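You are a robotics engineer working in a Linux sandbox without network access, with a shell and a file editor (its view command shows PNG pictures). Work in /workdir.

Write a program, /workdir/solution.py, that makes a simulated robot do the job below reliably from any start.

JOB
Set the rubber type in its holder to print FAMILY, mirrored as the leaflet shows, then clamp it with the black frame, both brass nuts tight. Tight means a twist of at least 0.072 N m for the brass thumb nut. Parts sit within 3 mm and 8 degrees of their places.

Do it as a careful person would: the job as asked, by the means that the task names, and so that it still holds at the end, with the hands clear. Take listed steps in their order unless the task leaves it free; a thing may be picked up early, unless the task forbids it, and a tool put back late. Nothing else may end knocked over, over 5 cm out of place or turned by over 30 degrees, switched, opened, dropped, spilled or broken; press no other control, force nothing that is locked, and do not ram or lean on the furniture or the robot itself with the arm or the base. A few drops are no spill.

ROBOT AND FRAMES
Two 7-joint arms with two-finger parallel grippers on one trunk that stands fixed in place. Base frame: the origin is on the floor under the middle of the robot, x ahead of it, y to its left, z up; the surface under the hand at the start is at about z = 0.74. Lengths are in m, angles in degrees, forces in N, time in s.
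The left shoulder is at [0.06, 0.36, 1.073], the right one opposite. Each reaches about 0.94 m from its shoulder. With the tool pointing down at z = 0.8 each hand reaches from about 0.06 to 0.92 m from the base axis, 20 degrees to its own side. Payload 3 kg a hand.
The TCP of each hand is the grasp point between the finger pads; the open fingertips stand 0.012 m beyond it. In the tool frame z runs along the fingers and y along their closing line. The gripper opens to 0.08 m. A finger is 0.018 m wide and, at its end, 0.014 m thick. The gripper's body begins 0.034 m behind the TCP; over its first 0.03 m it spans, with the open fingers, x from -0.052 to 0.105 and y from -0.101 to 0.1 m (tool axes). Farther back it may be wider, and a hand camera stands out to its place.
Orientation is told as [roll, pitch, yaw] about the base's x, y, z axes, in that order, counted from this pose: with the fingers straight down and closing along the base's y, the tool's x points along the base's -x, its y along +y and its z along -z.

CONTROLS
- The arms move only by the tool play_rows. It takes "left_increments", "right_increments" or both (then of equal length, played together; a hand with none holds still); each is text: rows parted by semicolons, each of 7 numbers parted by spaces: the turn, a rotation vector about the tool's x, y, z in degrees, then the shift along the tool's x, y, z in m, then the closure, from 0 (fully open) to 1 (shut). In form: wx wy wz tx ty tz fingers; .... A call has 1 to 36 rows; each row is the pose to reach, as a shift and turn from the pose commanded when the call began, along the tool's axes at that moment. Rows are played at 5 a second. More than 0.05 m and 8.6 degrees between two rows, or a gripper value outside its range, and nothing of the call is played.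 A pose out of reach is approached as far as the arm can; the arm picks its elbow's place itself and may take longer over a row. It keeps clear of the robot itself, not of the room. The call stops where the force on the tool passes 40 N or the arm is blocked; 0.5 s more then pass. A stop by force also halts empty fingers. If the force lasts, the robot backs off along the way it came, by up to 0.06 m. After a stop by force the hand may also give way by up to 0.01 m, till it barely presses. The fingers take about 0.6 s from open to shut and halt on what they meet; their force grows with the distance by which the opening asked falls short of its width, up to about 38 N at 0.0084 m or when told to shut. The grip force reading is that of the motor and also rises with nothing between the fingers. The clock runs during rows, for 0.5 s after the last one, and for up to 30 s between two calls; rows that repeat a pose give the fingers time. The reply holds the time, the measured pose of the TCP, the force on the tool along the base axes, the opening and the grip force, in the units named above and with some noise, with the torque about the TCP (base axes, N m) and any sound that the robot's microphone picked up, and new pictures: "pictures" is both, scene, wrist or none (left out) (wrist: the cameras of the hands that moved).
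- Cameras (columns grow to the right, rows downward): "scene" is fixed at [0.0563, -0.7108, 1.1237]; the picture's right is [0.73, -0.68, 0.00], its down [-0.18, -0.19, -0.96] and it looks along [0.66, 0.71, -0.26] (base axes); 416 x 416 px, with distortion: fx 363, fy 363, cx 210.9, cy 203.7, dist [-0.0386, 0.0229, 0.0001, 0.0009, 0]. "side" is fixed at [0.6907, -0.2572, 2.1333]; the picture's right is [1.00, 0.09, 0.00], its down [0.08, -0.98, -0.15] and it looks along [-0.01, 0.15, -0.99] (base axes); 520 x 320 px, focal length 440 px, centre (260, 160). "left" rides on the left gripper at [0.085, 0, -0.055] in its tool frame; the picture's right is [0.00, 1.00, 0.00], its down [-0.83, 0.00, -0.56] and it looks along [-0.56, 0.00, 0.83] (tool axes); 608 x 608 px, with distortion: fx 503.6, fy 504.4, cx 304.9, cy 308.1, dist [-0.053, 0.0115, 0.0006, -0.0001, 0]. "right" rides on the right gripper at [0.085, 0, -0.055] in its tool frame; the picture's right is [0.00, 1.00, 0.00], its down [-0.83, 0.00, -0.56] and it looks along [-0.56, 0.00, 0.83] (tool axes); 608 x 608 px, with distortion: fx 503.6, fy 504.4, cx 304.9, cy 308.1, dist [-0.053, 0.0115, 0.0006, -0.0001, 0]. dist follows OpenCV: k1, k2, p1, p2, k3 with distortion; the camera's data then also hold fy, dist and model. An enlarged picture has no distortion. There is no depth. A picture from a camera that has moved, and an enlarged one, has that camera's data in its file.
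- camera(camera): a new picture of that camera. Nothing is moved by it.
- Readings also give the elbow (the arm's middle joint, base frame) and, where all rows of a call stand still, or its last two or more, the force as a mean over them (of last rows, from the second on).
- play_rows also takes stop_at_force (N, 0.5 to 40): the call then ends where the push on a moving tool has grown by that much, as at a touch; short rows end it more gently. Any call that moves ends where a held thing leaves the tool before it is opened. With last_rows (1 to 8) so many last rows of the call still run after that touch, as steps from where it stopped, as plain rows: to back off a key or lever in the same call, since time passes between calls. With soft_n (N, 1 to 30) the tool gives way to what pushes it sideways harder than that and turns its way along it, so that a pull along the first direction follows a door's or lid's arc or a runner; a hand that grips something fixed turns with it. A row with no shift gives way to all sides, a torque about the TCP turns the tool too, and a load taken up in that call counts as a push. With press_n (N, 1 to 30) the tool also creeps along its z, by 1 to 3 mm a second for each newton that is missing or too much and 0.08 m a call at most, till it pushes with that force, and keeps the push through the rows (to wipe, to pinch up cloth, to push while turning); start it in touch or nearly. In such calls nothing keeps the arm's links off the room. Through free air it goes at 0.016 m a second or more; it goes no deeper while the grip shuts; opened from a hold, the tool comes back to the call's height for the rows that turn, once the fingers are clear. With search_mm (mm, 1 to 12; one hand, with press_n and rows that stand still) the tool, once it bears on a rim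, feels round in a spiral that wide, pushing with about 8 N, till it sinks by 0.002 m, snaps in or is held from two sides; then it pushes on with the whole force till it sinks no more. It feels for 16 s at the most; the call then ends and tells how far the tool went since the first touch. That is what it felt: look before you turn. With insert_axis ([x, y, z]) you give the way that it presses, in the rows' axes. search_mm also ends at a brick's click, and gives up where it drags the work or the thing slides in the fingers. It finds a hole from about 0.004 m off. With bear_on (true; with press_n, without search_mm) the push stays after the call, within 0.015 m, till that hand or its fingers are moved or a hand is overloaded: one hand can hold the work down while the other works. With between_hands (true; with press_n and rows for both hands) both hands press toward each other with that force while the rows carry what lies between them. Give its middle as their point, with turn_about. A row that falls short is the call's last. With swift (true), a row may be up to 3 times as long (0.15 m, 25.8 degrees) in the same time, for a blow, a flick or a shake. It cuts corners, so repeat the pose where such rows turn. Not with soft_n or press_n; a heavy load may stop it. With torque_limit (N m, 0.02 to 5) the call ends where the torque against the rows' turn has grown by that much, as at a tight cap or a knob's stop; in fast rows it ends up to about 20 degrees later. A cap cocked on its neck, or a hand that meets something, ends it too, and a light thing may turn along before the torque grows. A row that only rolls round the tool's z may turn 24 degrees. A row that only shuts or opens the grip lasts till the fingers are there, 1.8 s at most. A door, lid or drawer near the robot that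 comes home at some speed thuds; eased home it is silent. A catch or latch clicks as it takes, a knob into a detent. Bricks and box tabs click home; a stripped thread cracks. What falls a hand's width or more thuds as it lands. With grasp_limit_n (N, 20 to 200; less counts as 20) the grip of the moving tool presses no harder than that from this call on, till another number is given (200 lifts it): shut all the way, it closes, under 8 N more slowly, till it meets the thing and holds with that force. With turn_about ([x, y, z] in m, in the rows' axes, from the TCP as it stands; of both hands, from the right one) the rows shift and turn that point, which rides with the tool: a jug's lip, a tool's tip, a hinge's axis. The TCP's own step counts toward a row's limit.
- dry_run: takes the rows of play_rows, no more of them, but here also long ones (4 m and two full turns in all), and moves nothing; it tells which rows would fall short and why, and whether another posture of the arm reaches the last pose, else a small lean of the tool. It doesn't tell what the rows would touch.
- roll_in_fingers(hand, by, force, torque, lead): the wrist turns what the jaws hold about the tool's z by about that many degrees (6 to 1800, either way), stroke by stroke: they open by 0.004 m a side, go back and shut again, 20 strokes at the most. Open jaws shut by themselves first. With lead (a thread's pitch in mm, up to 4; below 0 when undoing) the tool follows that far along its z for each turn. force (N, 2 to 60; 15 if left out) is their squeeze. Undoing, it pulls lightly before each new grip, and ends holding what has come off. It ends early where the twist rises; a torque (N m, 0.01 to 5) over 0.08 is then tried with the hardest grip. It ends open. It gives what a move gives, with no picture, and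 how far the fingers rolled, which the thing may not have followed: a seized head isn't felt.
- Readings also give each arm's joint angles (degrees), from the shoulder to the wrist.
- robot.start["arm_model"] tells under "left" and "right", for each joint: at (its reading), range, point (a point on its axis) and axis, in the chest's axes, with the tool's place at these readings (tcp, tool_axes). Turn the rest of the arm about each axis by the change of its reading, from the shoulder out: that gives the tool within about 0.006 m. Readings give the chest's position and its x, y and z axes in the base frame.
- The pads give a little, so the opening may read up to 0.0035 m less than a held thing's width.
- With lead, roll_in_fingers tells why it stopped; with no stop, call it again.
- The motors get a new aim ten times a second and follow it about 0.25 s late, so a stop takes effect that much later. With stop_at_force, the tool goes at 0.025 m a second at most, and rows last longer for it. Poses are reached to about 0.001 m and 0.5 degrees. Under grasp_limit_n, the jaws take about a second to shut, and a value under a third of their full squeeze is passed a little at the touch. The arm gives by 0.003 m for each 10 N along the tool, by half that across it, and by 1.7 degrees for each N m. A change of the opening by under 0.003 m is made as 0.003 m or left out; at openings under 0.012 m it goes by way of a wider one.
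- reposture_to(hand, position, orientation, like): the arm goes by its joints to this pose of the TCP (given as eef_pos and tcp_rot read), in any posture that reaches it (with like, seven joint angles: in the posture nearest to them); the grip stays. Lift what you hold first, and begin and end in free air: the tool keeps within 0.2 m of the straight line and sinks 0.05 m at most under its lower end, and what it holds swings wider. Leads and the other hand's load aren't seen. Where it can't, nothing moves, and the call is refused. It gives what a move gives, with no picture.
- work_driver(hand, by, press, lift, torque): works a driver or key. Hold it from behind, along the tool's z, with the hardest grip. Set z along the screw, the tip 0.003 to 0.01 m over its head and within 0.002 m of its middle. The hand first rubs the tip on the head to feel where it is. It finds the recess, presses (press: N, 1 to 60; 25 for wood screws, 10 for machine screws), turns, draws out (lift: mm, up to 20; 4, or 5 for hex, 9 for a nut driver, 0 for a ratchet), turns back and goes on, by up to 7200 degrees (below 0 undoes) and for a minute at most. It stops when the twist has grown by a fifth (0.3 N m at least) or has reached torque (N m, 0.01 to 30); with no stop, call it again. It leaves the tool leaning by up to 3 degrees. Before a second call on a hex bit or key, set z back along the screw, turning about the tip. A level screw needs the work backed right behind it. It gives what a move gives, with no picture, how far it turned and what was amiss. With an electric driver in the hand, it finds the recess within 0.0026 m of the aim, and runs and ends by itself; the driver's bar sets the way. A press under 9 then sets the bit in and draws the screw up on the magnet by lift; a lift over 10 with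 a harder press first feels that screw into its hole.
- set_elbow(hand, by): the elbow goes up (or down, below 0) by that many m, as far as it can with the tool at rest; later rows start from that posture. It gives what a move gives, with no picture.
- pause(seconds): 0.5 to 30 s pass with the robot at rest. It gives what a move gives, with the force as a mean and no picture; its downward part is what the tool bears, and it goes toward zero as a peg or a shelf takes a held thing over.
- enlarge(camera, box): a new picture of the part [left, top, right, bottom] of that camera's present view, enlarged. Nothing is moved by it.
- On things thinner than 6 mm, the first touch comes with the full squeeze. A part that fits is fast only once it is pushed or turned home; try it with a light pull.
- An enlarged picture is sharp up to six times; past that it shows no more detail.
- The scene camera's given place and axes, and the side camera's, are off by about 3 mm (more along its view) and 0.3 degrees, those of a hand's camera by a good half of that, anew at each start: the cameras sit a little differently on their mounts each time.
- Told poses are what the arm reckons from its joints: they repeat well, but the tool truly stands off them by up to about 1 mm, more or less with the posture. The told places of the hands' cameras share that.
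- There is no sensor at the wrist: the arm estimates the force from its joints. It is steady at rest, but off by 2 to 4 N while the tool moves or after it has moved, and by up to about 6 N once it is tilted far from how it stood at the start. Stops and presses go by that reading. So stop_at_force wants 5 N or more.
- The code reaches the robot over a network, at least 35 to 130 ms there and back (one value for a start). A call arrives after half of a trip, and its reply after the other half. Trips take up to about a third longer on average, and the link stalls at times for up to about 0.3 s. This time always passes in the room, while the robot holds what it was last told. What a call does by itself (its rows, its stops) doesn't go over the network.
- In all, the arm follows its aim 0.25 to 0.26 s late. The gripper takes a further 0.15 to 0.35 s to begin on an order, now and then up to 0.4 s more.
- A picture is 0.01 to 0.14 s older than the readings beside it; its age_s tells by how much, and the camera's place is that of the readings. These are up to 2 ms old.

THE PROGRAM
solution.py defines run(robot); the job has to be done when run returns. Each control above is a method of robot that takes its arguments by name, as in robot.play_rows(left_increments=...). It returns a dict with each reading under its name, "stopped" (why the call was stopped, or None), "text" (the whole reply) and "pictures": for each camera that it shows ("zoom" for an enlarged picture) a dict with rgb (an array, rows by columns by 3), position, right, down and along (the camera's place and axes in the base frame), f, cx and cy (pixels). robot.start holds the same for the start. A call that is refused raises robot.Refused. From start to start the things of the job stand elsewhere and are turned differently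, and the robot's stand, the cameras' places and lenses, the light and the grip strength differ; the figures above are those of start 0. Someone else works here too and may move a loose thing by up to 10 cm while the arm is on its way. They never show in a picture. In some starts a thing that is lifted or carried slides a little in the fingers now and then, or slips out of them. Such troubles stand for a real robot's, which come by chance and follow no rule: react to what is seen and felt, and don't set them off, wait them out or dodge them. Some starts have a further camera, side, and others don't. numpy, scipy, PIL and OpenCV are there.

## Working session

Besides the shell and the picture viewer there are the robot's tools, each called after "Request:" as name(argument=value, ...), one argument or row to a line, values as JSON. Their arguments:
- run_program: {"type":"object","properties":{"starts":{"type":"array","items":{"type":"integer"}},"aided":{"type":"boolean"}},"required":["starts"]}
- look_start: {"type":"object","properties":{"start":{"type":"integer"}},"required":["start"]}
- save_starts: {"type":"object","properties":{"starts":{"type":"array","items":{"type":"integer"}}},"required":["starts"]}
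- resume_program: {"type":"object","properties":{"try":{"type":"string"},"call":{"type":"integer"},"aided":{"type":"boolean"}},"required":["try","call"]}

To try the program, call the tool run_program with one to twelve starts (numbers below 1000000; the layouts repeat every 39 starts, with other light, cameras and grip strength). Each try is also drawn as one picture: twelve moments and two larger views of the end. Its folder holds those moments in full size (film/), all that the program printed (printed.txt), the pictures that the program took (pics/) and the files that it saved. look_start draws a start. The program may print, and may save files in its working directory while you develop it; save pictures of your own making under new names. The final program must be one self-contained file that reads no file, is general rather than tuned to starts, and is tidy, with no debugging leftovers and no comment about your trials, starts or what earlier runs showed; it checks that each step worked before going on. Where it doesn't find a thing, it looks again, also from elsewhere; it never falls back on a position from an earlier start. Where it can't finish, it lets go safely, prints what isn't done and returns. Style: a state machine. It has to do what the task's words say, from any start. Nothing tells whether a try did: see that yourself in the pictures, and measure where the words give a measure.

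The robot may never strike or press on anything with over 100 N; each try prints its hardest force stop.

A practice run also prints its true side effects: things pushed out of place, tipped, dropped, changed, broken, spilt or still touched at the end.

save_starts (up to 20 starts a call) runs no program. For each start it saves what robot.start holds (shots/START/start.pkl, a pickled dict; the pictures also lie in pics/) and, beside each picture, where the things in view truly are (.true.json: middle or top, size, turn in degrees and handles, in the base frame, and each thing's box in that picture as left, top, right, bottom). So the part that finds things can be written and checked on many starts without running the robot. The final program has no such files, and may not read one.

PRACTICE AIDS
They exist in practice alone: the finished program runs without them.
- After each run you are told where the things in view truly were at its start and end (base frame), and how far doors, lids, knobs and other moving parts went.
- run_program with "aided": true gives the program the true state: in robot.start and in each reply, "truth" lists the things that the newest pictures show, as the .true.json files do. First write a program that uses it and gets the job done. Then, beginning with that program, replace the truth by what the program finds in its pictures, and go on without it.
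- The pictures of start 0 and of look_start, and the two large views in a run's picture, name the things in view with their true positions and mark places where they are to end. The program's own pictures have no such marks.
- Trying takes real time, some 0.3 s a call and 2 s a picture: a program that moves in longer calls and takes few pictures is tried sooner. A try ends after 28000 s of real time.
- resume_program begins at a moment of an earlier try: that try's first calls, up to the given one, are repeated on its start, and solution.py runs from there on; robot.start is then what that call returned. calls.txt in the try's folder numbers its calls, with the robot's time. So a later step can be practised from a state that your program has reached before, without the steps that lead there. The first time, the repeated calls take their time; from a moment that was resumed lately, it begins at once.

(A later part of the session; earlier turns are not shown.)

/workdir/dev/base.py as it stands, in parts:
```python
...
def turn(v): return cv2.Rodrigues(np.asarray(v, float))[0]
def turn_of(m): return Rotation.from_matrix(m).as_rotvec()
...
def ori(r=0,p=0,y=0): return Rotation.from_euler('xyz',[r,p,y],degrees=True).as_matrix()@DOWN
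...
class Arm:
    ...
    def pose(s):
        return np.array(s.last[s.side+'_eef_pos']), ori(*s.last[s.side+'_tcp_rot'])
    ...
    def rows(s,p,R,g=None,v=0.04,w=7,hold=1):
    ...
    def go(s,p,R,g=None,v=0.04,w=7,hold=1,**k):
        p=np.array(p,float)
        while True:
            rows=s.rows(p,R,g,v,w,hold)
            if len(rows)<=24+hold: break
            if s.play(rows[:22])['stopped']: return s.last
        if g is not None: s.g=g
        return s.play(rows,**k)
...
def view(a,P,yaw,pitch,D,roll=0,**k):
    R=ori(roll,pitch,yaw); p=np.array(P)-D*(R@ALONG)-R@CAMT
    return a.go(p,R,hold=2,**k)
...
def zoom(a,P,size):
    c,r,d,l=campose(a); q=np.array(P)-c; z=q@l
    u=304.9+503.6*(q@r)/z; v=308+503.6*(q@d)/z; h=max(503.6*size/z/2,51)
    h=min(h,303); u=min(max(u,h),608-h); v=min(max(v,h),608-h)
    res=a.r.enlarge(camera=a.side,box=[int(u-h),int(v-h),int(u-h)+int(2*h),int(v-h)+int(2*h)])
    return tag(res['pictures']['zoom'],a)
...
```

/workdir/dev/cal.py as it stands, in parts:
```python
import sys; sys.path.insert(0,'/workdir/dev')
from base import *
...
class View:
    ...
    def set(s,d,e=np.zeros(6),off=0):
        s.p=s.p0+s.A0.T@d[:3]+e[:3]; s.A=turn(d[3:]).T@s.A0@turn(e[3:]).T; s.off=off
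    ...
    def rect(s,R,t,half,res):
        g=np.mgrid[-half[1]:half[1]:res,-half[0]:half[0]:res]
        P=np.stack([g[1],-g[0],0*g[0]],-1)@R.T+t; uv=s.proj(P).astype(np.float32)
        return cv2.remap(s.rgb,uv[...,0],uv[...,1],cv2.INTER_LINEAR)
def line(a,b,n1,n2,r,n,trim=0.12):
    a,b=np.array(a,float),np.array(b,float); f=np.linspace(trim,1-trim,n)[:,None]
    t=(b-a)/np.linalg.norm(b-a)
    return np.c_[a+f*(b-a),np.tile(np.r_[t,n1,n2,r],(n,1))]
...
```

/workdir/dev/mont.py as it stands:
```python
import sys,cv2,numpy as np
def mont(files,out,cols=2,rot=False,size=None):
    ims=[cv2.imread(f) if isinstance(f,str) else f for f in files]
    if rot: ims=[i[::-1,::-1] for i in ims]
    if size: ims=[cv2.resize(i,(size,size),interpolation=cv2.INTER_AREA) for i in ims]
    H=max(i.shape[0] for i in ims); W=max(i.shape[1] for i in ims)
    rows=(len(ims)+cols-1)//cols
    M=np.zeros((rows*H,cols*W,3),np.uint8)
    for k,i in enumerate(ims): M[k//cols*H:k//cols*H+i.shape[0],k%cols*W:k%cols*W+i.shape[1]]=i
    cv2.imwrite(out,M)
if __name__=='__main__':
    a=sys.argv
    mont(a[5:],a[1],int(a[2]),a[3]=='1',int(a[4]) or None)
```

Request:
run_program(
  starts=[22],
  aided=true,
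)

```text
start 22: the program ran to its end; ended at 436 s after 144 calls; force stops 0; side effects: none; picture: runs/007_start22/film.png
truly, at the start (base frame, m): rubber type f middle [0.805, 0.207, 0.765], turned 92.0 degrees; rubber type a middle [0.736, -0.269, 0.765], turned 104.0 degrees; rubber type m middle [0.713, 0.264, 0.765], turned 97.0 degrees; rubber type i middle [0.827, -0.237, 0.765], turned -119.0 degrees; rubber type l middle [0.644, 0.227, 0.765], turned -173.0 degrees; rubber type y middle [0.815, -0.184, 0.765], turned 74.0 degrees; black clamp frame middle [0.82, -0.02, 0.753], turned -90.0 degrees; brass thumb nut middle [0.857, 0.154, 0.754], turned 142.0 degrees; brass thumb nut middle [0.651, -0.073, 0.754], turned 64.0 degrees; metal type holder middle [0.715, -0.02, 0.764], turned -90.0 degrees; rubber type board middle [0.74, -0.02, 0.748], turned -90.0 degrees
truly, at the end (base frame, m): rubber type f middle [0.716, -0.086, 0.775], turned -90.0 degrees; rubber type a middle [0.716, -0.06, 0.775], turned -90.0 degrees; rubber type m middle [0.716, -0.034, 0.775], turned -89.0 degrees; rubber type i middle [0.716, -0.007, 0.775], turned -90.0 degrees; rubber type l middle [0.716, 0.018, 0.775], turned -88.0 degrees; rubber type y middle [0.818, -0.183, 0.765], turned 73.0 degrees; black clamp frame middle [0.82, -0.02, 0.753], turned -90.0 degrees; brass thumb nut middle [0.857, 0.154, 0.754], turned 142.0 degrees; brass thumb nut middle [0.716, -0.133, 0.778], turned 68.0 degrees; metal type holder middle [0.716, -0.021, 0.764], turned -90.0 degrees; rubber type board middle [0.74, -0.02, 0.748], turned -90.0 degrees; word stamp leaflet middle [1.0, 0.056, 0.873], turned -87.0 degrees
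 row's line, as far along as the tool got [0.7157 0.0923 0.793 ]
down eef_pos=[0.7157, 0.0923, 0.793] tcp_rot=[-0.1, 0.2, -0.3] force=[0.8, -0.9, 1.1] torque=[-0.09, -0.03, 0.11] opening=0.0 gripper_force=27.5 ['t: 257.0', "left joints allow a turn about the tool's z of: [250.0, -120.0]", "stopped in row 5 (left hand): the force on the tool changed by as much as was asked; the commanded pose now lies on the row's line, as far along as the tool got"]
roll eef_pos=[0.7158, 0.0922, 0.793] tcp_rot=[-0.1, 0.2, -0.3] force=[0.8, -0.9, 0.9] torque=[-0.09, -0.02, 0.1] opening=0.0 gripper_force=27.1 ['t: 259.1', 'fingers rolled: 0.0', 'strokes: 0', 'stopped: the jaws are shut, and hold nothing'] the jaws are shut, and hold nothing ['stopped', 'text', 't', 'fingers rolled', 'strokes', 'truth', 'pictures']
grip eef_pos=[0.6514, -0.0736, 0.7624] tcp_rot=[0.0, 0.0, 0.0] force=[-0.3, 0.3, 0.3] torque=[-0.09, -0.04, 0.02] opening=0.0198 gripper_force=39.8
STOP right stopped in row 5 (right hand): the force on the tool changed by as much as was asked; the commanded pose now lies on the row's line, as far along as the tool got [ 0.7153 -0.1317  0.791 ]
down eef_pos=[0.7153, -0.1317, 0.791] tcp_rot=[0.2, 0.0, 0.0] force=[3.3, 0.9, -0.4] torque=[-0.12, 0.31, 0.06] opening=0.0198 gripper_force=39.9 ['t: 274.9', "right joints allow a turn about the tool's z of: [120.0, -250.0]", "stopped in row 5 (right hand): the force on the tool changed by as much as was asked; the commanded pose now lies on the row's line, as far along as the tool got"]
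roll eef_pos=[0.7145, -0.1321, 0.7888] tcp_rot=[-0.5, -0.1, -100.7] force=[1.4, 0.2, 1.9] torque=[-0.02, 0.17, 0.06] opening=0.0319 gripper_force=0.0 ['t: 338.6', 'fingers rolled: 1000.0', 'strokes: 7'] None ['stopped', 'text', 't', 'fingers rolled', 'strokes', 'truth', 'pictures']
roll eef_pos=[0.715, -0.1319, 0.7867] tcp_rot=[0.1, 0.3, -101.2] force=[2.3, 0.4, -1.3] torque=[0.01, 0.12, -0.03] opening=0.0319 gripper_force=0.1 ['t: 398.9', 'fingers rolled: 900.0', 'strokes: 6'] None ['stopped', 'text', 't', 'fingers rolled', 'strokes', 'truth', 'pictures']
roll eef_pos=[0.7159, -0.1323, 0.7859] tcp_rot=[0.1, -0.3, 45.5] force=[2.3, 0.1, -0.3] torque=[-0.11, 0.17, 0.11] opening=0.0319 gripper_force=0.1 ['t: 435.2', 'fingers rolled: 249.0', 'strokes: 4', 'stopped: the twist at the wrist rose to the torque asked for'] the twist at the wrist rose to the torque asked for ['stopped', 'text', 't', 'fingers rolled', 'strokes', 'truth', 'pictures']
```

```bash
cd /workdir; cat runs/007_start22/printed.txt | sed 's/eef_pos=//; s/tcp_rot=//; s/gripper_force/gf/' | cut -c1-420
```

```text
== f left -88.0 90
at [0.805, 0.2071, 0.7704] [0.0, -0.2, -87.7] force=[1.2, -0.2, 0.7] torque=[-0.02, -0.13, 0.03] opening=0.0451 gf=0.0
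grip [0.805, 0.207, 0.7705] [0.0, -0.2, -87.7] force=[2.1, -0.8, 1.5] torque=[0.06, -0.04, -0.01] opening=0.0242 gf=39.8
hover [ 0.7155 -0.085   0.765 ] [0.7157, -0.0844, 0.7919] [-0.1, -0.1, 90.3] force=[0.6, 0.0, -0.1] torque=[-0.11, -0.01, 0.08] opening=0.0242 gf=39.9
STOP left stopped in row 4 (left hand): the force on the tool changed by as much as was asked; the commanded pose now lies on the row's line, as far along as the tool got [ 0.7159 -0.0848  0.7849]
down [0.7159, -0.0848, 0.7849] [0.0, -0.1, 90.3] force=[0.2, -0.3, 0.3] torque=[-0.08, -0.09, 0.07] opening=0.0242 gf=40.1 ['t: 20.7', "left joints allow a turn about the tool's z of: [340.0, 0.0]", "stopped in row 4 (left hand): the force on the tool changed by as much as was asked; the commanded pose now lies on the row's line, as far along as the tool got"]
STOP left stopped in row 5 (left hand): it sank and bears again, or is held from two sides; the commanded pose is now the measured one [ 0.7157 -0.0847  0.7804]
search [0.7157, -0.0847, 0.7804] [0.5, -0.3, 90.1] force=[-0.6, -0.1, 0.0] torque=[0.03, -0.04, -0.01] opening=0.024 gf=40.1 ['t: 25.7', "left joints allow a turn about the tool's z of: [340.0, 0.0]", 'the left tool went since the first touch: [-0.0005, 0.0001, -0.0045]', 'stopped in row 5 (left hand): it sank and bears again, or is held from two sides; the commanded pose is now the measured one']
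open [0.7157, -0.0847, 0.7804] [0.5, -0.3, 90.1] force=[0.2, -0.7, -1.2] torque=[0.03, -0.05, -0.01] opening=0.0361 gf=0.0
== a right -76.0 90
at [0.7363, -0.2694, 0.7704] [0.0, 0.0, -76.0] force=[1.4, -2.1, -0.3] torque=[0.11, 0.09, 0.07] opening=0.0451 gf=0.1
grip [0.7363, -0.2693, 0.7705] [0.0, 0.0, -76.0] force=[1.5, -2.1, -0.2] torque=[0.11, 0.1, 0.07] opening=0.024 gf=40.5
hover [ 0.7155 -0.0575  0.765 ] [0.7154, -0.0581, 0.7925] [-0.1, 0.1, 90.2] force=[0.7, -0.5, 1.0] torque=[0.0, -0.05, 0.0] opening=0.024 gf=40.1
STOP right stopped in row 5 (right hand): the force on the tool changed by as much as was asked; the commanded pose now lies on the row's line, as far along as the tool got [ 0.715  -0.0575  0.7843]
down [0.715, -0.0575, 0.7843] [0.3, -0.2, 90.2] force=[1.2, -0.1, -0.2] torque=[-0.07, 0.06, 0.1] opening=0.024 gf=40.3 ['t: 48.4', "right joints allow a turn about the tool's z of: [200.0, -170.0]", "stopped in row 5 (right hand): the force on the tool changed by as much as was asked; the commanded pose now lies on the row's line, as far along as the tool got"]
search [0.7139, -0.058, 0.7802] [-0.2, -0.4, 88.9] force=[5.4, 4.9, 7.2] torque=[0.14, 0.03, -0.01] opening=0.024 gf=39.6 ['t: 65.8', "right joints allow a turn about the tool's z of: [200.0, -170.0]", 'the right tool went since the first touch: [-0.001, -0.0006, 0.0]']
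open [0.7139, -0.058, 0.7802] [-0.2, -0.4, 88.8] force=[0.3, 0.0, 1.2] torque=[-0.04, 0.06, 0.08] opening=0.0361 gf=0.1
== m left -83.0 90
at [0.7133, 0.264, 0.7703] [0.1, -0.2, -82.8] force=[0.5, -0.9, 1.0] torque=[-0.08, -0.12, 0.03] opening=0.0451 gf=0.1
grip [0.7133, 0.264, 0.7704] [0.1, -0.2, -82.8] force=[1.5, 0.1, 0.1] torque=[-0.18, 0.0, 0.0] opening=0.0242 gf=40.2
hover [ 0.717 -0.033  0.765] [0.7172, -0.0328, 0.792] [-0.2, 0.0, 89.9] force=[1.0, 0.3, -0.4] torque=[-0.17, -0.04, -0.05] opening=0.024 gf=39.6
STOP left stopped in row 5 (left hand): the force on the tool changed by as much as was asked; the commanded pose now lies on the row's line, as far along as the tool got [ 0.7171 -0.0337  0.7863]
down [0.7171, -0.0337, 0.7863] [-0.1, 0.2, 89.9] force=[1.0, -0.7, -0.3] torque=[-0.11, 0.03, -0.01] opening=0.024 gf=40.5 ['t: 88.1', "left joints allow a turn about the tool's z of: [340.0, -10.0]", "stopped in row 5 (left hand): the force on the tool changed by as much as was asked; the commanded pose now lies on the row's line, as far along as the tool got"]
STOP left stopped in row 5 (left hand): it sank and bears again, or is held from two sides; the commanded pose is now the measured one [ 0.7149 -0.0333  0.7802]
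search [0.7149, -0.0333, 0.7802] [-0.2, 0.2, 89.9] force=[0.8, 0.9, 1.1] torque=[-0.13, -0.04, 0.02] opening=0.024 gf=39.6 ['t: 92.1', "left joints allow a turn about the tool's z of: [340.0, -20.0]", 'the left tool went since the first touch: [-0.003, 0.0002, -0.006]', 'stopped in row 5 (left hand): it sank and bears again, or is held from two sides; the commanded pose is now the measured one']
open [0.7149, -0.0333, 0.7801] [-0.2, 0.2, 89.9] force=[1.1, 0.7, 0.0] torque=[-0.13, -0.04, 0.02] opening=0.0361 gf=0.0
== i right 61.0 90
at [0.8265, -0.2373, 0.7696] [0.0, 0.0, 61.0] force=[0.5, -0.3, 1.8] torque=[-0.13, -0.02, 0.0] opening=0.0451 gf=0.0
grip [0.8265, -0.2373, 0.7698] [0.0, 0.0, 61.0] force=[0.4, -0.3, 2.1] torque=[-0.13, -0.01, 0.0] opening=0.024 gf=40.2
hover [ 0.7155 -0.007   0.765 ] [0.7155, -0.0071, 0.7915] [0.1, 0.1, 90.1] force=[1.4, -1.2, 0.6] torque=[0.05, 0.02, 0.15] opening=0.024 gf=40.3
STOP right stopped in row 5 (right hand): the force on the tool changed by as much as was asked; the commanded pose now lies on the row's line, as far along as the tool got [ 0.7153 -0.0072  0.7843]
down [0.7153, -0.0072, 0.7843] [0.1, 0.1, 90.1] force=[1.6, -0.6, -0.1] torque=[0.02, 0.17, 0.19] opening=0.024 gf=39.8 ['t: 110.5', "right joints allow a turn about the tool's z of: [190.0, -170.0]", "stopped in row 5 (right hand): the force on the tool changed by as much as was asked; the commanded pose now lies on the row's line, as far along as the tool got"]
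STOP right stopped in row 5 (right hand): it sank and bears again, or is held from two sides; the commanded pose is now the measured one [ 0.7154 -0.0071  0.7797]
search [0.7154, -0.0071, 0.7797] [0.4, -0.1, 89.4] force=[1.2, -0.7, -1.0] torque=[0.06, -0.06, 0.11] opening=0.024 gf=40.0 ['t: 116.2', "right joints allow a turn about the tool's z of: [190.0, -170.0]", 'the right tool went since the first touch: [0.0002, -0.0001, -0.0045]', 'stopped in row 5 (right hand): it sank and bears again, or is held from two sides; the commanded pose is now the measured one']
open [0.7153, -0.007, 0.7796] [0.4, -0.1, 89.4] force=[1.0, -0.7, -1.1] torque=[0.07, -0.07, 0.1] opening=0.0361 gf=0.0
== l left -173.0 -90
at [0.6437, 0.2267, 0.7701] [0.1, -0.1, -172.8] force=[2.0, 0.3, 0.3] torque=[-0.09, 0.04, 0.03] opening=0.0451 gf=0.1
grip [0.6438, 0.2265, 0.7703] [0.1, -0.1, -172.8] force=[1.5, -0.1, 0.1] torque=[-0.12, -0.03, 0.02] opening=0.024 gf=40.1
hover [0.7155 0.017  0.765 ] [0.7134, 0.0199, 0.8207] [0.2, 0.1, -90.9] force=[0.2, -1.3, -0.3] torque=[-0.01, -0.03, -0.05] opening=0.0235 gf=40.2
down [0.7135, 0.0206, 0.8059] [0.3, -0.1, -90.4] force=[1.4, -1.2, 1.6] torque=[-0.06, -0.04, 0.01] opening=0.0235 gf=39.6 ['t: 138.7', 'left hand out of reach, approached as far as the arm can: row 6 (row 6: joint 1, 2 at its end (1 is at the shoulder); short by 0.003 m and 0.0 degrees)', "left joints allow a turn about the tool's z of: [170.0, -150.0]"]
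search [0.7139, 0.0209, 0.7935] [0.3, -0.1, -90.4] force=[1.1, -1.0, 0.4] torque=[-0.08, -0.01, 0.1] opening=0.0233 gf=39.9 ['t: 151.2', 'left hand out of reach, approached as far as the arm can: row 4, 5 (row 4: joint 1, 2 at its end (1 is at the shoulder); short by 0.0 m and 0.0 degrees)', "left joints allow a turn about the tool's z of: [170.0, -150.0]"]
open [0.7139, 0.0209, 0.7936] [0.3, -0.1, -90.4] force=[1.2, -1.0, 0.5] torque=[-0.08, 0.0, 0.1] opening=0.0363 gf=0.0
== y right 74.0 -90
at [0.8153, -0.1846, 0.77] [0.2, -0.1, 73.6] force=[0.1, -0.3, -0.8] torque=[-0.11, -0.2, 0.02] opening=0.0451 gf=0.0
grip [0.8149, -0.1845, 0.7701] [0.1, -0.2, 73.6] force=[-0.2, -0.1, -0.3] torque=[-0.09, -0.11, 0.0] opening=0.024 gf=40.4
STOP right stopped in row 3 (right hand): the held thing left the tool; the commanded pose is now the measured one [ 0.8149 -0.1837  0.8289]
hover [0.7155 0.045  0.765 ] [0.7155, 0.0444, 0.7921] [-0.1, 0.1, -90.1] force=[1.6, -1.6, 0.0] torque=[0.1, 0.06, 0.03] opening=0.0 gf=21.9
down [0.7154, 0.0444, 0.7771] [0.2, -0.1, -89.8] force=[1.8, 0.6, 2.6] torque=[-0.12, 0.04, 0.1] opening=0.0 gf=22.2 ['t: 173.6', "right joints allow a turn about the tool's z of: [0.0, -350.0]"]
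open [0.7155, 0.0444, 0.7774] [0.2, -0.1, -89.8] force=[1.7, 0.4, 2.6] torque=[-0.11, 0.06, -0.06] opening=0.0361 gf=0.0
touch [0.7899, -0.0193, 0.7899] [-0.4, -0.6, 66.3] force=[0.4, 0.6, 0.5] torque=[-0.09, -0.09, -0.01] opening=0.062 gf=0.0 ['t: 194.6', 'right hand out of reach, approached as far as the arm can: row 3 (row 3: the arm is stretched; short by 0.004 m and 1.0 degrees)', "right joints allow a turn about the tool's z of: [160.0, -170.0]"]
[0.7907, -0.0198, 0.7887] [-0.5, -0.6, 67.8] force=[0.3, -0.7, 0.7] torque=[0.06, 0.05, 0.09] opening=0.062 gf=0.0
grip [0.7907, -0.0198, 0.7888] [-0.5, -0.6, 67.8] force=[0.3, -0.6, 0.7] torque=[0.05, 0.06, 0.1] opening=0.0 gf=28.4
hover [0.7155, -0.0202, 0.8077] [-0.2, -0.1, 90.1] force=[1.3, -0.7, -0.6] torque=[0.12, 0.2, 0.14] opening=0.0 gf=27.8
STOP right stopped in row 4 (right hand): the force on the tool changed by as much as was asked; the commanded pose now lies on the row's line, as far along as the tool got [ 0.7158 -0.0204  0.8025]
down [0.7158, -0.0204, 0.8025] [-0.2, -0.1, 90.1] force=[-1.0, 0.3, 0.2] torque=[-0.05, -0.12, 0.08] opening=0.0 gf=28.0 ['t: 203.2', "right joints allow a turn about the tool's z of: [200.0, -160.0]", "stopped in row 4 (right hand): the force on the tool changed by as much as was asked; the commanded pose now lies on the row's line, as far along as the tool got"]
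search [0.7147, -0.024, 0.8027] [-0.1, -0.2, 89.5] force=[3.8, -1.9, 8.1] torque=[-0.25, -0.03, 0.05] opening=0.0 gf=28.4 ['t: 220.4', "right joints allow a turn about the tool's z of: [200.0, -170.0]", 'the right tool went since the first touch: [-0.0011, -0.0041, 0.0003]']
search [0.7151, -0.0231, 0.8023] [0.0, 0.1, 90.5] force=[-1.2, -0.3, 8.1] torque=[-0.14, 0.18, 0.06] opening=0.0 gf=27.9 ['t: 237.1', "right joints allow a turn about the tool's z of: [200.0, -170.0]", 'the right tool went since the first touch: [0.0004, 0.0006, -0.0004]']
grip [0.8411, 0.1609, 0.8239] [-0.1, 0.0, -0.3] force=[1.0, -0.1, 0.9] torque=[-0.1, -0.07, -0.02] opening=0.0 gf=27.9
STOP left stopped in row 5 (left hand): the force on the tool changed by as much as was asked; the commanded pose now lies on the row's line, as far along as the tool got [0.7157 0.0923 0.793 ]
down [0.7157, 0.0923, 0.793] [-0.1, 0.2, -0.3] force=[0.8, -0.9, 1.1] torque=[-0.09, -0.03, 0.11] opening=0.0 gf=27.5 ['t: 257.0', "left joints allow a turn about the tool's z of: [250.0, -120.0]", "stopped in row 5 (left hand): the force on the tool changed by as much as was asked; the commanded pose now lies on the row's line, as far along as the tool got"]
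roll [0.7158, 0.0922, 0.793] [-0.1, 0.2, -0.3] force=[0.8, -0.9, 0.9] torque=[-0.09, -0.02, 0.1] opening=0.0 gf=27.1 ['t: 259.1', 'fingers rolled: 0.0', 'strokes: 0', 'stopped: the jaws are shut, and hold nothing'] the jaws are shut, and hold nothing ['stopped', 'text', 't', 'fingers rolled', 'strokes', 'truth', 'pictures']
grip [0.6514, -0.0736, 0.7624] [0.0, 0.0, 0.0] force=[-0.3, 0.3, 0.3] torque=[-0.09, -0.04, 0.02] opening=0.0198 gf=39.8
STOP right stopped in row 5 (right hand): the force on the tool changed by as much as was asked; the commanded pose now lies on the row's line, as far along as the tool got [ 0.7153 -0.1317  0.791 ]
down [0.7153, -0.1317, 0.791] [0.2, 0.0, 0.0] force=[3.3, 0.9, -0.4] torque=[-0.12, 0.31, 0.06] opening=0.0198 gf=39.9 ['t: 274.9', "right joints allow a turn about the tool's z of: [120.0, -250.0]", "stopped in row 5 (right hand): the force on the tool changed by as much as was asked; the commanded pose now lies on the row's line, as far along as the tool got"]
roll [0.7145, -0.1321, 0.7888] [-0.5, -0.1, -100.7] force=[1.4, 0.2, 1.9] torque=[-0.02, 0.17, 0.06] opening=0.0319 gf=0.0 ['t: 338.6', 'fingers rolled: 1000.0', 'strokes: 7'] None ['stopped', 'text', 't', 'fingers rolled', 'strokes', 'truth', 'pictures']
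roll [0.715, -0.1319, 0.7867] [0.1, 0.3, -101.2] force=[2.3, 0.4, -1.3] torque=[0.01, 0.12, -0.03] opening=0.0319 gf=0.1 ['t: 398.9', 'fingers rolled: 900.0', 'strokes: 6'] None ['stopped', 'text', 't', 'fingers rolled', 'strokes', 'truth', 'pictures']
roll [0.7159, -0.1323, 0.7859] [0.1, -0.3, 45.5] force=[2.3, 0.1, -0.3] torque=[-0.11, 0.17, 0.11] opening=0.0319 gf=0.1 ['t: 435.2', 'fingers rolled: 249.0', 'strokes: 4', 'stopped: the twist at the wrist rose to the torque asked for'] the twist at the wrist rose to the torque asked for ['stopped', 'text', 't', 'fingers rolled', 'strokes', 'truth', 'pictures']
```

```bash
cd /workdir; cat dev/base.py > solution.py; cat >> solution.py <<'E'
def run(robot):
    R=Arm(robot,'right'); L=Arm(robot,'left')
    L.go([0.45,0.45,1.0],ori())
    cmd=list(R.pose())
    def play(rows,pic='none',**k):
        p0,Ra=cmd
        t=';'.join(' '.join(f'{x:.6f}' for x in [*np.degrees(turn_of(Ra.T@Q)),*(Ra.T@(p-p0)),0]) for p,Q in rows)
        R.last=robot.play_rows(right_increments=t,pictures=pic,**k); cmd[:]=rows[-1]
        p,Q=R.pose(); s=f"{((p-cmd[0])*1000).round(1)} {np.degrees(turn_of(Q@cmd[1].T)).round(1)}"
        if pic!='none':
            z=R.last['pictures']['right']; s+=f" cam {((z['position']-p)@Q*1000).round(1)} {(z['along']@Q).round(4)} {(z['right']@Q).round(4)}"
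        return s
    def path(p,Q,n):
        p0,Ra=cmd; w=turn_of(Q@Ra.T)
        return [(p0+(p-p0)*(i+1)/n,turn(w*(i+1)/n)@Ra) for i in range(n)]
    P=np.array([0.66,-0.1,0.86]); Q=ori(0,0,90)
    print('go',play(path(P,Q,16),'wrist'))
    for i in range(3): print('wait',play([(P,Q)]*5))
    rng=np.random.default_rng(0)
    for mode in ('plain','slow','dither','ditherrot','slowdown'):
        for i in range(5):
            T=P+rng.uniform(-1,1,3)*0.001
            A=P+np.r_[rng.uniform(-1,1,2)*0.03,0.03]
            play(path(A,Q,2))
            if mode=='plain': s=play(path(T,Q,2)+[(T,Q)])
            if mode=='slow': s=play(path(T,Q,12)+[(T,Q)])
            if mode=='dither': s=play(path(T,Q,2)+[(T+np.array([1,1,0])*a/1000,Q) for a in (3,-2.2,1.6,-1.1,0.7,-0.4,0)])
            if mode=='ditherrot': s=play(path(T,Q,2)+[(T+np.array([1,1,0])*a/1000,turn(np.array([1,-1,1])*a*0.005)@Q) for a in (3,-2.2,1.6,-1.1,0.7,-0.4,0)])
            if mode=='slowdown':
                play(path(T+[0,0,0.012],Q,2)+[(T+[0,0,0.012],Q)]); s=play(path(T,Q,5),stop_at_force=6)
            print(mode,s,'|',play([(T,Q)]*2,'wrist' if i==0 else 'none'))
    r=robot.dry_run(right_increments='0 0 0 0 0.3 0.05 0'); print({k:v for k,v in r.items() if k!='truth'})
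    r=robot.set_elbow(hand='right',by=0.2); print(r['right_joint angles'],r['right_elbow'],R.last['right_joint angles'],R.last['right_elbow'],r['text'][-200:])
    r=robot.reposture_to(hand='right',position=[0.5,-0.3,0.95],orientation=[0,0,0],like=[5,0,0,130,0,50,5]); print(r['text'][-600:])
    R.last=r
    log={}
    def add(k,z): log.setdefault(k,[]).append(z)
    for yaw,pitch in [(0,10),(60,-10),(-60,-10),(90,-25),(-85,-25)]:
        P=np.array([0.776,-0.395,0.751]); view(R,P,yaw,pitch,0.2); add('nut',zoom(R,P,0.05))
    pickle.dump(log,open('log.pkl','wb'))
E
python3 - <<'E'
import sys; sys.path.insert(0,'/workdir/dev')
from cal import *
log,tr=pickle.load(open('/workdir/runs/005_start11/log.pkl','rb'))
d,m,P=pickle.load(open('/tmp/c3.pkl','rb'))
S=np.r_[[1e-3]*3,[np.pi/180]*3]
ims=[]
for i,ax,off in [(2,0,0),(6,1,0),(8,0,0)]:
    z=log['hand'][i]; v=View(z); v.set(m[:6]*S,off=-0.5); p,R=z['other']
    B=np.c_[R[:,ax],-R[:,2],np.cross(R[:,ax],-R[:,2])]
    im=v.rect(B,p+R@[0,0,-0.08],(0.125,0.1),4e-4)[...,::-1].copy()
    for k in range(-120,121,20):
        cv2.line(im,(int(312.5+k*2.5),0),(int(312.5+k*2.5),500),(255,0,0),1); cv2.putText(im,str(k),(int(314+k*2.5),495),0,0.35,(0,0,255))
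    for k in range(-180,21,20):
        cv2.line(im,(0,int(450+k*2.5)),(625,int(450+k*2.5)),(255,0,0),1); cv2.putText(im,str(k),(0,int(448+k*2.5)),0,0.35,(0,0,255))
    ims.append(im); print((v.p-p)@R,z['open'])
mont(ims[:2],'/tmp/a.png',2)
E
```

```text
[ 0.00109758 -0.35160639 -0.0657946 ] 0.0
[-0.35150467 -0.00142651 -0.06599222] 0.0244
[-0.00058339  0.35179206 -0.0667087 ] 0.0244
```

Request:
run_program(
  starts=[3],
)

```text
start 3: the program ran to its end; ended at 147 s after 100 calls; force stops 0; side effects: none; picture: runs/008_start3/film.png
truly, at the start (base frame, m): rubber type f middle [0.787, 0.107, 0.756], turned 26.0 degrees; rubber type a middle [0.541, -0.282, 0.765], turned -179.0 degrees; rubber type m middle [0.697, 0.215, 0.751], turned 85.0 degrees; rubber type i middle [0.787, -0.224, 0.751], turned -144.0 degrees; rubber type l middle [0.598, 0.178, 0.765], turned -96.0 degrees; rubber type y middle [0.705, -0.34, 0.765], turned -111.0 degrees; black clamp frame middle [0.72, -0.12, 0.753], turned -90.0 degrees; brass thumb nut middle [0.748, 0.031, 0.754], turned -99.0 degrees; brass thumb nut middle [0.776, -0.395, 0.75], turned 87.0 degrees; metal type holder middle [0.615, -0.12, 0.764], turned -90.0 degrees; rubber type board middle [0.64, -0.12, 0.748], turned -90.0 degrees; foam sticker f middle [0.59, -0.623, 0.754], turned -90.0 degrees; word stamp leaflet middle [0.915, -0.12, 0.873], turned -90.0 degrees; foam sticker p middle [0.668, -0.623, 0.754], turned -90.0 degrees
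truly, at the end (base frame, m): rubber type f middle [0.787, 0.107, 0.756], turned 26.0 degrees; rubber type a middle [0.541, -0.282, 0.765], turned -179.0 degrees; rubber type m middle [0.697, 0.215, 0.751], turned 85.0 degrees; rubber type i middle [0.787, -0.224, 0.751], turned -144.0 degrees; rubber type l middle [0.598, 0.178, 0.765], turned -96.0 degrees; rubber type y middle [0.705, -0.34, 0.765], turned -111.0 degrees; black clamp frame middle [0.72, -0.12, 0.753], turned -90.0 degrees; brass thumb nut middle [0.748, 0.031, 0.754], turned -99.0 degrees; brass thumb nut middle [0.776, -0.395, 0.75], turned 87.0 degrees; word stamp leaflet middle [0.915, -0.12, 0.873], turned -90.0 degrees; rubber type board middle [0.64, -0.12, 0.748], turned -90.0 degrees; metal type holder middle [0.615, -0.12, 0.764], turned -90.0 degrees; foam sticker r middle [0.746, -0.623, 0.754], turned -90.0 degrees; foam sticker p middle [0.668, -0.623, 0.754], turned -90.0 degrees; foam sticker f middle [0.59, -0.623, 0.754], turned -90.0 degrees; foam sticker u middle [0.746, -0.689, 0.754], turned -90.0 degrees
0.5 -0. ] [-0.1 -0.2 -0.1] | [-0.1 -0.4 -0. ] [-0.1 -0.2 -0.1]
dither [ 0.1 -0.2 -0.1] [-0.1 -0.2 -0.1] | [ 0.1 -0.2 -0.1] [-0.1 -0.2 -0.1] cam [ 85.7  -1.3 -55.3] [-0.562   0.0014  0.8271] [ 8.e-04  1.e+00 -1.e-03]
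dither [ 0.1 -0.4 -0.3] [-0.1 -0.2 -0.1] | [ 0.1 -0.4 -0.4] [-0.1 -0.2 -0.1]
dither [ 0.5 -0.3  0.1] [-0.1 -0.2 -0.1] | [ 0.6 -0.3  0.2] [-0.1 -0.2 -0.1]
dither [ 0.7 -0.7  0. ] [-0.1 -0.2 -0.1] | [ 0.7 -0.7  0. ] [-0.1 -0.2 -0.1]
dither [ 0.2 -0.6 -0.2] [-0.1 -0.2 -0.1] | [ 0.1 -0.6 -0.3] [-0.1 -0.2 -0.1]
ditherrot [ 0.4 -0.8  0.1] [0. 0. 0.] | [ 0.4 -0.8  0.2] [0. 0. 0.] cam [ 85.7  -1.2 -55. ] [-5.621e-01 -1.000e-04  8.270e-01] [6.e-04 1.e+00 6.e-04]
ditherrot [ 0.4 -0.5 -0.2] [-0.  -0.1  0. ] | [ 0.4 -0.5 -0.2] [-0.  -0.1  0. ]
ditherrot [ 0.7 -0.   0.3] [-0.1  0.  -0.2] | [ 0.6 -0.   0.2] [-0.1  0.  -0.2]
ditherrot [ 0.1 -0.6 -0. ] [ 0.1 -0.2  0.1] | [ 0.1 -0.6 -0. ] [ 0.1 -0.2  0.1]
ditherrot [ 0.4 -0.3 -0.1] [-0.3  0.   0. ] | [ 0.4 -0.3 -0.1] [-0.3  0.   0. ]
slowdown [-0.1 -0.4 -0.1] [ 0.1 -0.1 -0. ] | [-0.1 -0.3 -0. ] [ 0.1 -0.1 -0. ] cam [ 86.   -1.3 -55.4] [-0.5623  0.0015  0.827 ] [ 0.0011  1.     -0.001 ]
slowdown [ 0.  -0.5  0.5] [ 0.1 -0.1 -0. ] | [ 0.  -0.5  0.6] [ 0.1 -0.1 -0. ]
slowdown [ 0.5 -0.2 -0.1] [ 0.1 -0.1 -0. ] | [ 0.4 -0.3 -0.2] [ 0.1 -0.1 -0. ]
slowdown [ 0.5 -0.5  0.1] [ 0.1 -0.1 -0. ] | [ 0.4 -0.5  0.1] [ 0.1 -0.1 -0. ]
slowdown [ 0.5 -0.7  0.4] [ 0.1 -0.1 -0. ] | [ 0.5 -0.7  0.5] [ 0.1 -0.1 -0. ]
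{'stopped': None, 'text': 'every row is in reach', 'every row is in reach': '', 'pictures': {}}
[7.5, 34.8, 17.3, 103.2, -14.0, 44.1, -58.0] [0.3, -0.304, 1.288] [7.5, 34.7, 17.3, 103.2, -14.0, 44.1, -58.0] [0.2991, -0.3041, 1.2881] ht_elbow: [0.3, -0.304, 1.288]
right hand out of reach, approached as far as the arm can: row 1
chest position: [-0.0002, 0.0001, 1.073]
chest axes: [[1.0, 0.0, 0.0], [0.0, 1.0, 0.0], [0.0, 0.0, 1.0]]
force: [-0.8, 0.8, 1.3]
left_torque: [-0.13, -0.2, 0.01]
left_opening: 0.0799
left_gripper_force: 0.0
left_joint angles: [-0.7, -20.5, -12.3, 151.2, -5.7, 49.0, -8.5]
left_elbow: [0.0249, 0.377, 1.397]
right_eef_pos: [0.4999, -0.3003, 0.9502]
right_tcp_rot: [0.2, -0.1, -0.1]
right_force: [0.8, 0.2, 0.3]
right_torque: [-0.02, 0.2, 0.09]
right_opening: 0.0799
right_gripper_force: 0.1
right_joint angles: [2.7, -6.9, 5.0, 146.6, 1.2, 40.1, 6.9]
right_elbow: [0.1028, -0.351, 1.397]
chest position: [-0.0002, 0.0001, 1.073]
chest axes: [[1.0, -0.0002, -0.0001], [0.0002, 1.0, 0.0], [0.0001, 0.0, 1.0]]
```

View /tmp/a.png

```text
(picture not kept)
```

```bash
cd /workdir; head -c 4000 runs/008_start3/printed.txt; cd runs/008_start3/pics; python3 /workdir/dev/mont.py /tmp/b.png 5 1 280 *zoom.png
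```

```text
go [-0.5  0.4 -0.4] [-0.2 -0.1  0.1] cam [ 86.1  -1.4 -55.4] [-5.624e-01  6.000e-04  8.268e-01] [ 9.e-04  1.e+00 -0.e+00]
wait [ 0.3 -0.4 -0.2] [-0.1 -0.2 -0.1]
wait [ 0.3 -0.4 -0.2] [-0.1 -0.2 -0.1]
wait [ 0.3 -0.4 -0.2] [-0.1 -0.2 -0.1]
plain [ 0.  -0.8 -0.6] [-0.1 -0.1 -0.1] | [-0.1 -0.6 -0.4] [-0.1 -0.2 -0.1] cam [ 85.8  -1.1 -55.3] [-0.5619  0.0013  0.8272] [ 8.e-04  1.e+00 -9.e-04]
plain [-0.1 -0.9  0.2] [-0.1 -0.2 -0.1] | [-0.1 -0.7  0.2] [-0.1 -0.2 -0.1]
plain [ 0.5 -0.9  0.3] [-0.1 -0.1 -0.1] | [ 0.4 -0.7  0.4] [-0.1 -0.2 -0.1]
plain [-0.4  0.1 -0.4] [-0.1 -0.1 -0.1] | [-0.3 -0.1 -0.2] [-0.1 -0.2 -0.1]
plain [ 0.1 -0.7 -0.4] [-0.1 -0.2 -0.1] | [ 0.2 -0.6 -0.2] [-0.1 -0.2 -0.1]
slow [ 0.1 -0.3  0.3] [-0.1 -0.2 -0.1] | [ 0.1 -0.2  0.3] [-0.1 -0.2 -0.1] cam [ 85.8  -1.3 -55.3] [-0.5618  0.0014  0.8272] [ 9.e-04  1.e+00 -1.e-03]
slow [ 0.2 -0.4  0.1] [-0.1 -0.2 -0.1] | [ 0.3 -0.4  0.2] [-0.1 -0.2 -0.1]
slow [0.2 0.  0. ] [-0.1 -0.2 -0.1] | [ 0.3 -0.1  0.1] [-0.1 -0.2 -0.1]
slow [-0.   0.2  0.4] [-0.1 -0.2 -0.1] | [-0.   0.2  0.4] [-0.1 -0.2 -0.1]
slow [ 0.  -0.5 -0. ] [-0.1 -0.2 -0.1] | [-0.1 -0.4 -0. ] [-0.1 -0.2 -0.1]
dither [ 0.1 -0.2 -0.1] [-0.1 -0.2 -0.1] | [ 0.1 -0.2 -0.1] [-0.1 -0.2 -0.1] cam [ 85.7  -1.3 -55.3] [-0.562   0.0014  0.8271] [ 8.e-04  1.e+00 -1.e-03]
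dither [ 0.1 -0.4 -0.3] [-0.1 -0.2 -0.1] | [ 0.1 -0.4 -0.4] [-0.1 -0.2 -0.1]
dither [ 0.5 -0.3  0.1] [-0.1 -0.2 -0.1] | [ 0.6 -0.3  0.2] [-0.1 -0.2 -0.1]
dither [ 0.7 -0.7  0. ] [-0.1 -0.2 -0.1] | [ 0.7 -0.7  0. ] [-0.1 -0.2 -0.1]
dither [ 0.2 -0.6 -0.2] [-0.1 -0.2 -0.1] | [ 0.1 -0.6 -0.3] [-0.1 -0.2 -0.1]
ditherrot [ 0.4 -0.8  0.1] [0. 0. 0.] | [ 0.4 -0.8  0.2] [0. 0. 0.] cam [ 85.7  -1.2 -55. ] [-5.621e-01 -1.000e-04  8.270e-01] [6.e-04 1.e+00 6.e-04]
ditherrot [ 0.4 -0.5 -0.2] [-0.  -0.1  0. ] | [ 0.4 -0.5 -0.2] [-0.  -0.1  0. ]
ditherrot [ 0.7 -0.   0.3] [-0.1  0.  -0.2] | [ 0.6 -0.   0.2] [-0.1  0.  -0.2]
ditherrot [ 0.1 -0.6 -0. ] [ 0.1 -0.2  0.1] | [ 0.1 -0.6 -0. ] [ 0.1 -0.2  0.1]
ditherrot [ 0.4 -0.3 -0.1] [-0.3  0.   0. ] | [ 0.4 -0.3 -0.1] [-0.3  0.   0. ]
slowdown [-0.1 -0.4 -0.1] [ 0.1 -0.1 -0. ] | [-0.1 -0.3 -0. ] [ 0.1 -0.1 -0. ] cam [ 86.   -1.3 -55.4] [-0.5623  0.0015  0.827 ] [ 0.0011  1.     -0.001 ]
slowdown [ 0.  -0.5  0.5] [ 0.1 -0.1 -0. ] | [ 0.  -0.5  0.6] [ 0.1 -0.1 -0. ]
slowdown [ 0.5 -0.2 -0.1] [ 0.1 -0.1 -0. ] | [ 0.4 -0.3 -0.2] [ 0.1 -0.1 -0. ]
slowdown [ 0.5 -0.5  0.1] [ 0.1 -0.1 -0. ] | [ 0.4 -0.5  0.1] [ 0.1 -0.1 -0. ]
slowdown [ 0.5 -0.7  0.4] [ 0.1 -0.1 -0. ] | [ 0.5 -0.7  0.5] [ 0.1 -0.1 -0. ]
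{'stopped': None, 'text': 'every row is in reach', 'every row is in reach': '', 'pictures': {}}
[7.5, 34.8, 17.3, 103.2, -14.0, 44.1, -58.0] [0.3, -0.304, 1.288] [7.5, 34.7, 17.3, 103.2, -14.0, 44.1, -58.0] [0.2991, -0.3041, 1.2881] ht_elbow: [0.3, -0.304, 1.288]
right hand out of reach, approached as far as the arm can: row 1
chest position: [-0.0002, 0.0001, 1.073]
chest axes: [[1.0, 0.0, 0.0], [0.0, 1.0, 0.0], [0.0, 0.0, 1.0]]
force: [-0.8, 0.8, 1.3]
left_torque: [-0.13, -0.2, 0.01]
left_opening: 0.0799
left_gripper_force: 0.0
left_joint angles: [-0.7, -20.5, -12.3, 151.2, -5.7, 49.0, -8.5]
left_elbow: [0.0249, 0.377, 1.397]
right_eef_pos: [0.4999, -0.3003, 0.9502]
right_tcp_rot: [0.2, -0.1, -0.1]
right_force: [0.8, 0.2, 0.3]
right_torque: [-0.02, 0.2, 0.09]
right_opening: 0.0799
right_gripper_force: 0.1
right_joint angles: [2.7, -6.9, 5.0, 146.6, 1.2, 40.1, 6.9]
right_elbow: [0.1028, -0.351, 1.397]
chest position: [-0.0002, 0.0001, 1.073]
chest axes: [[1.0, -0.0002, -0.0001], [0.0002, 1.0, 0.0], [0.0001, 0.0, 1.0]]
```

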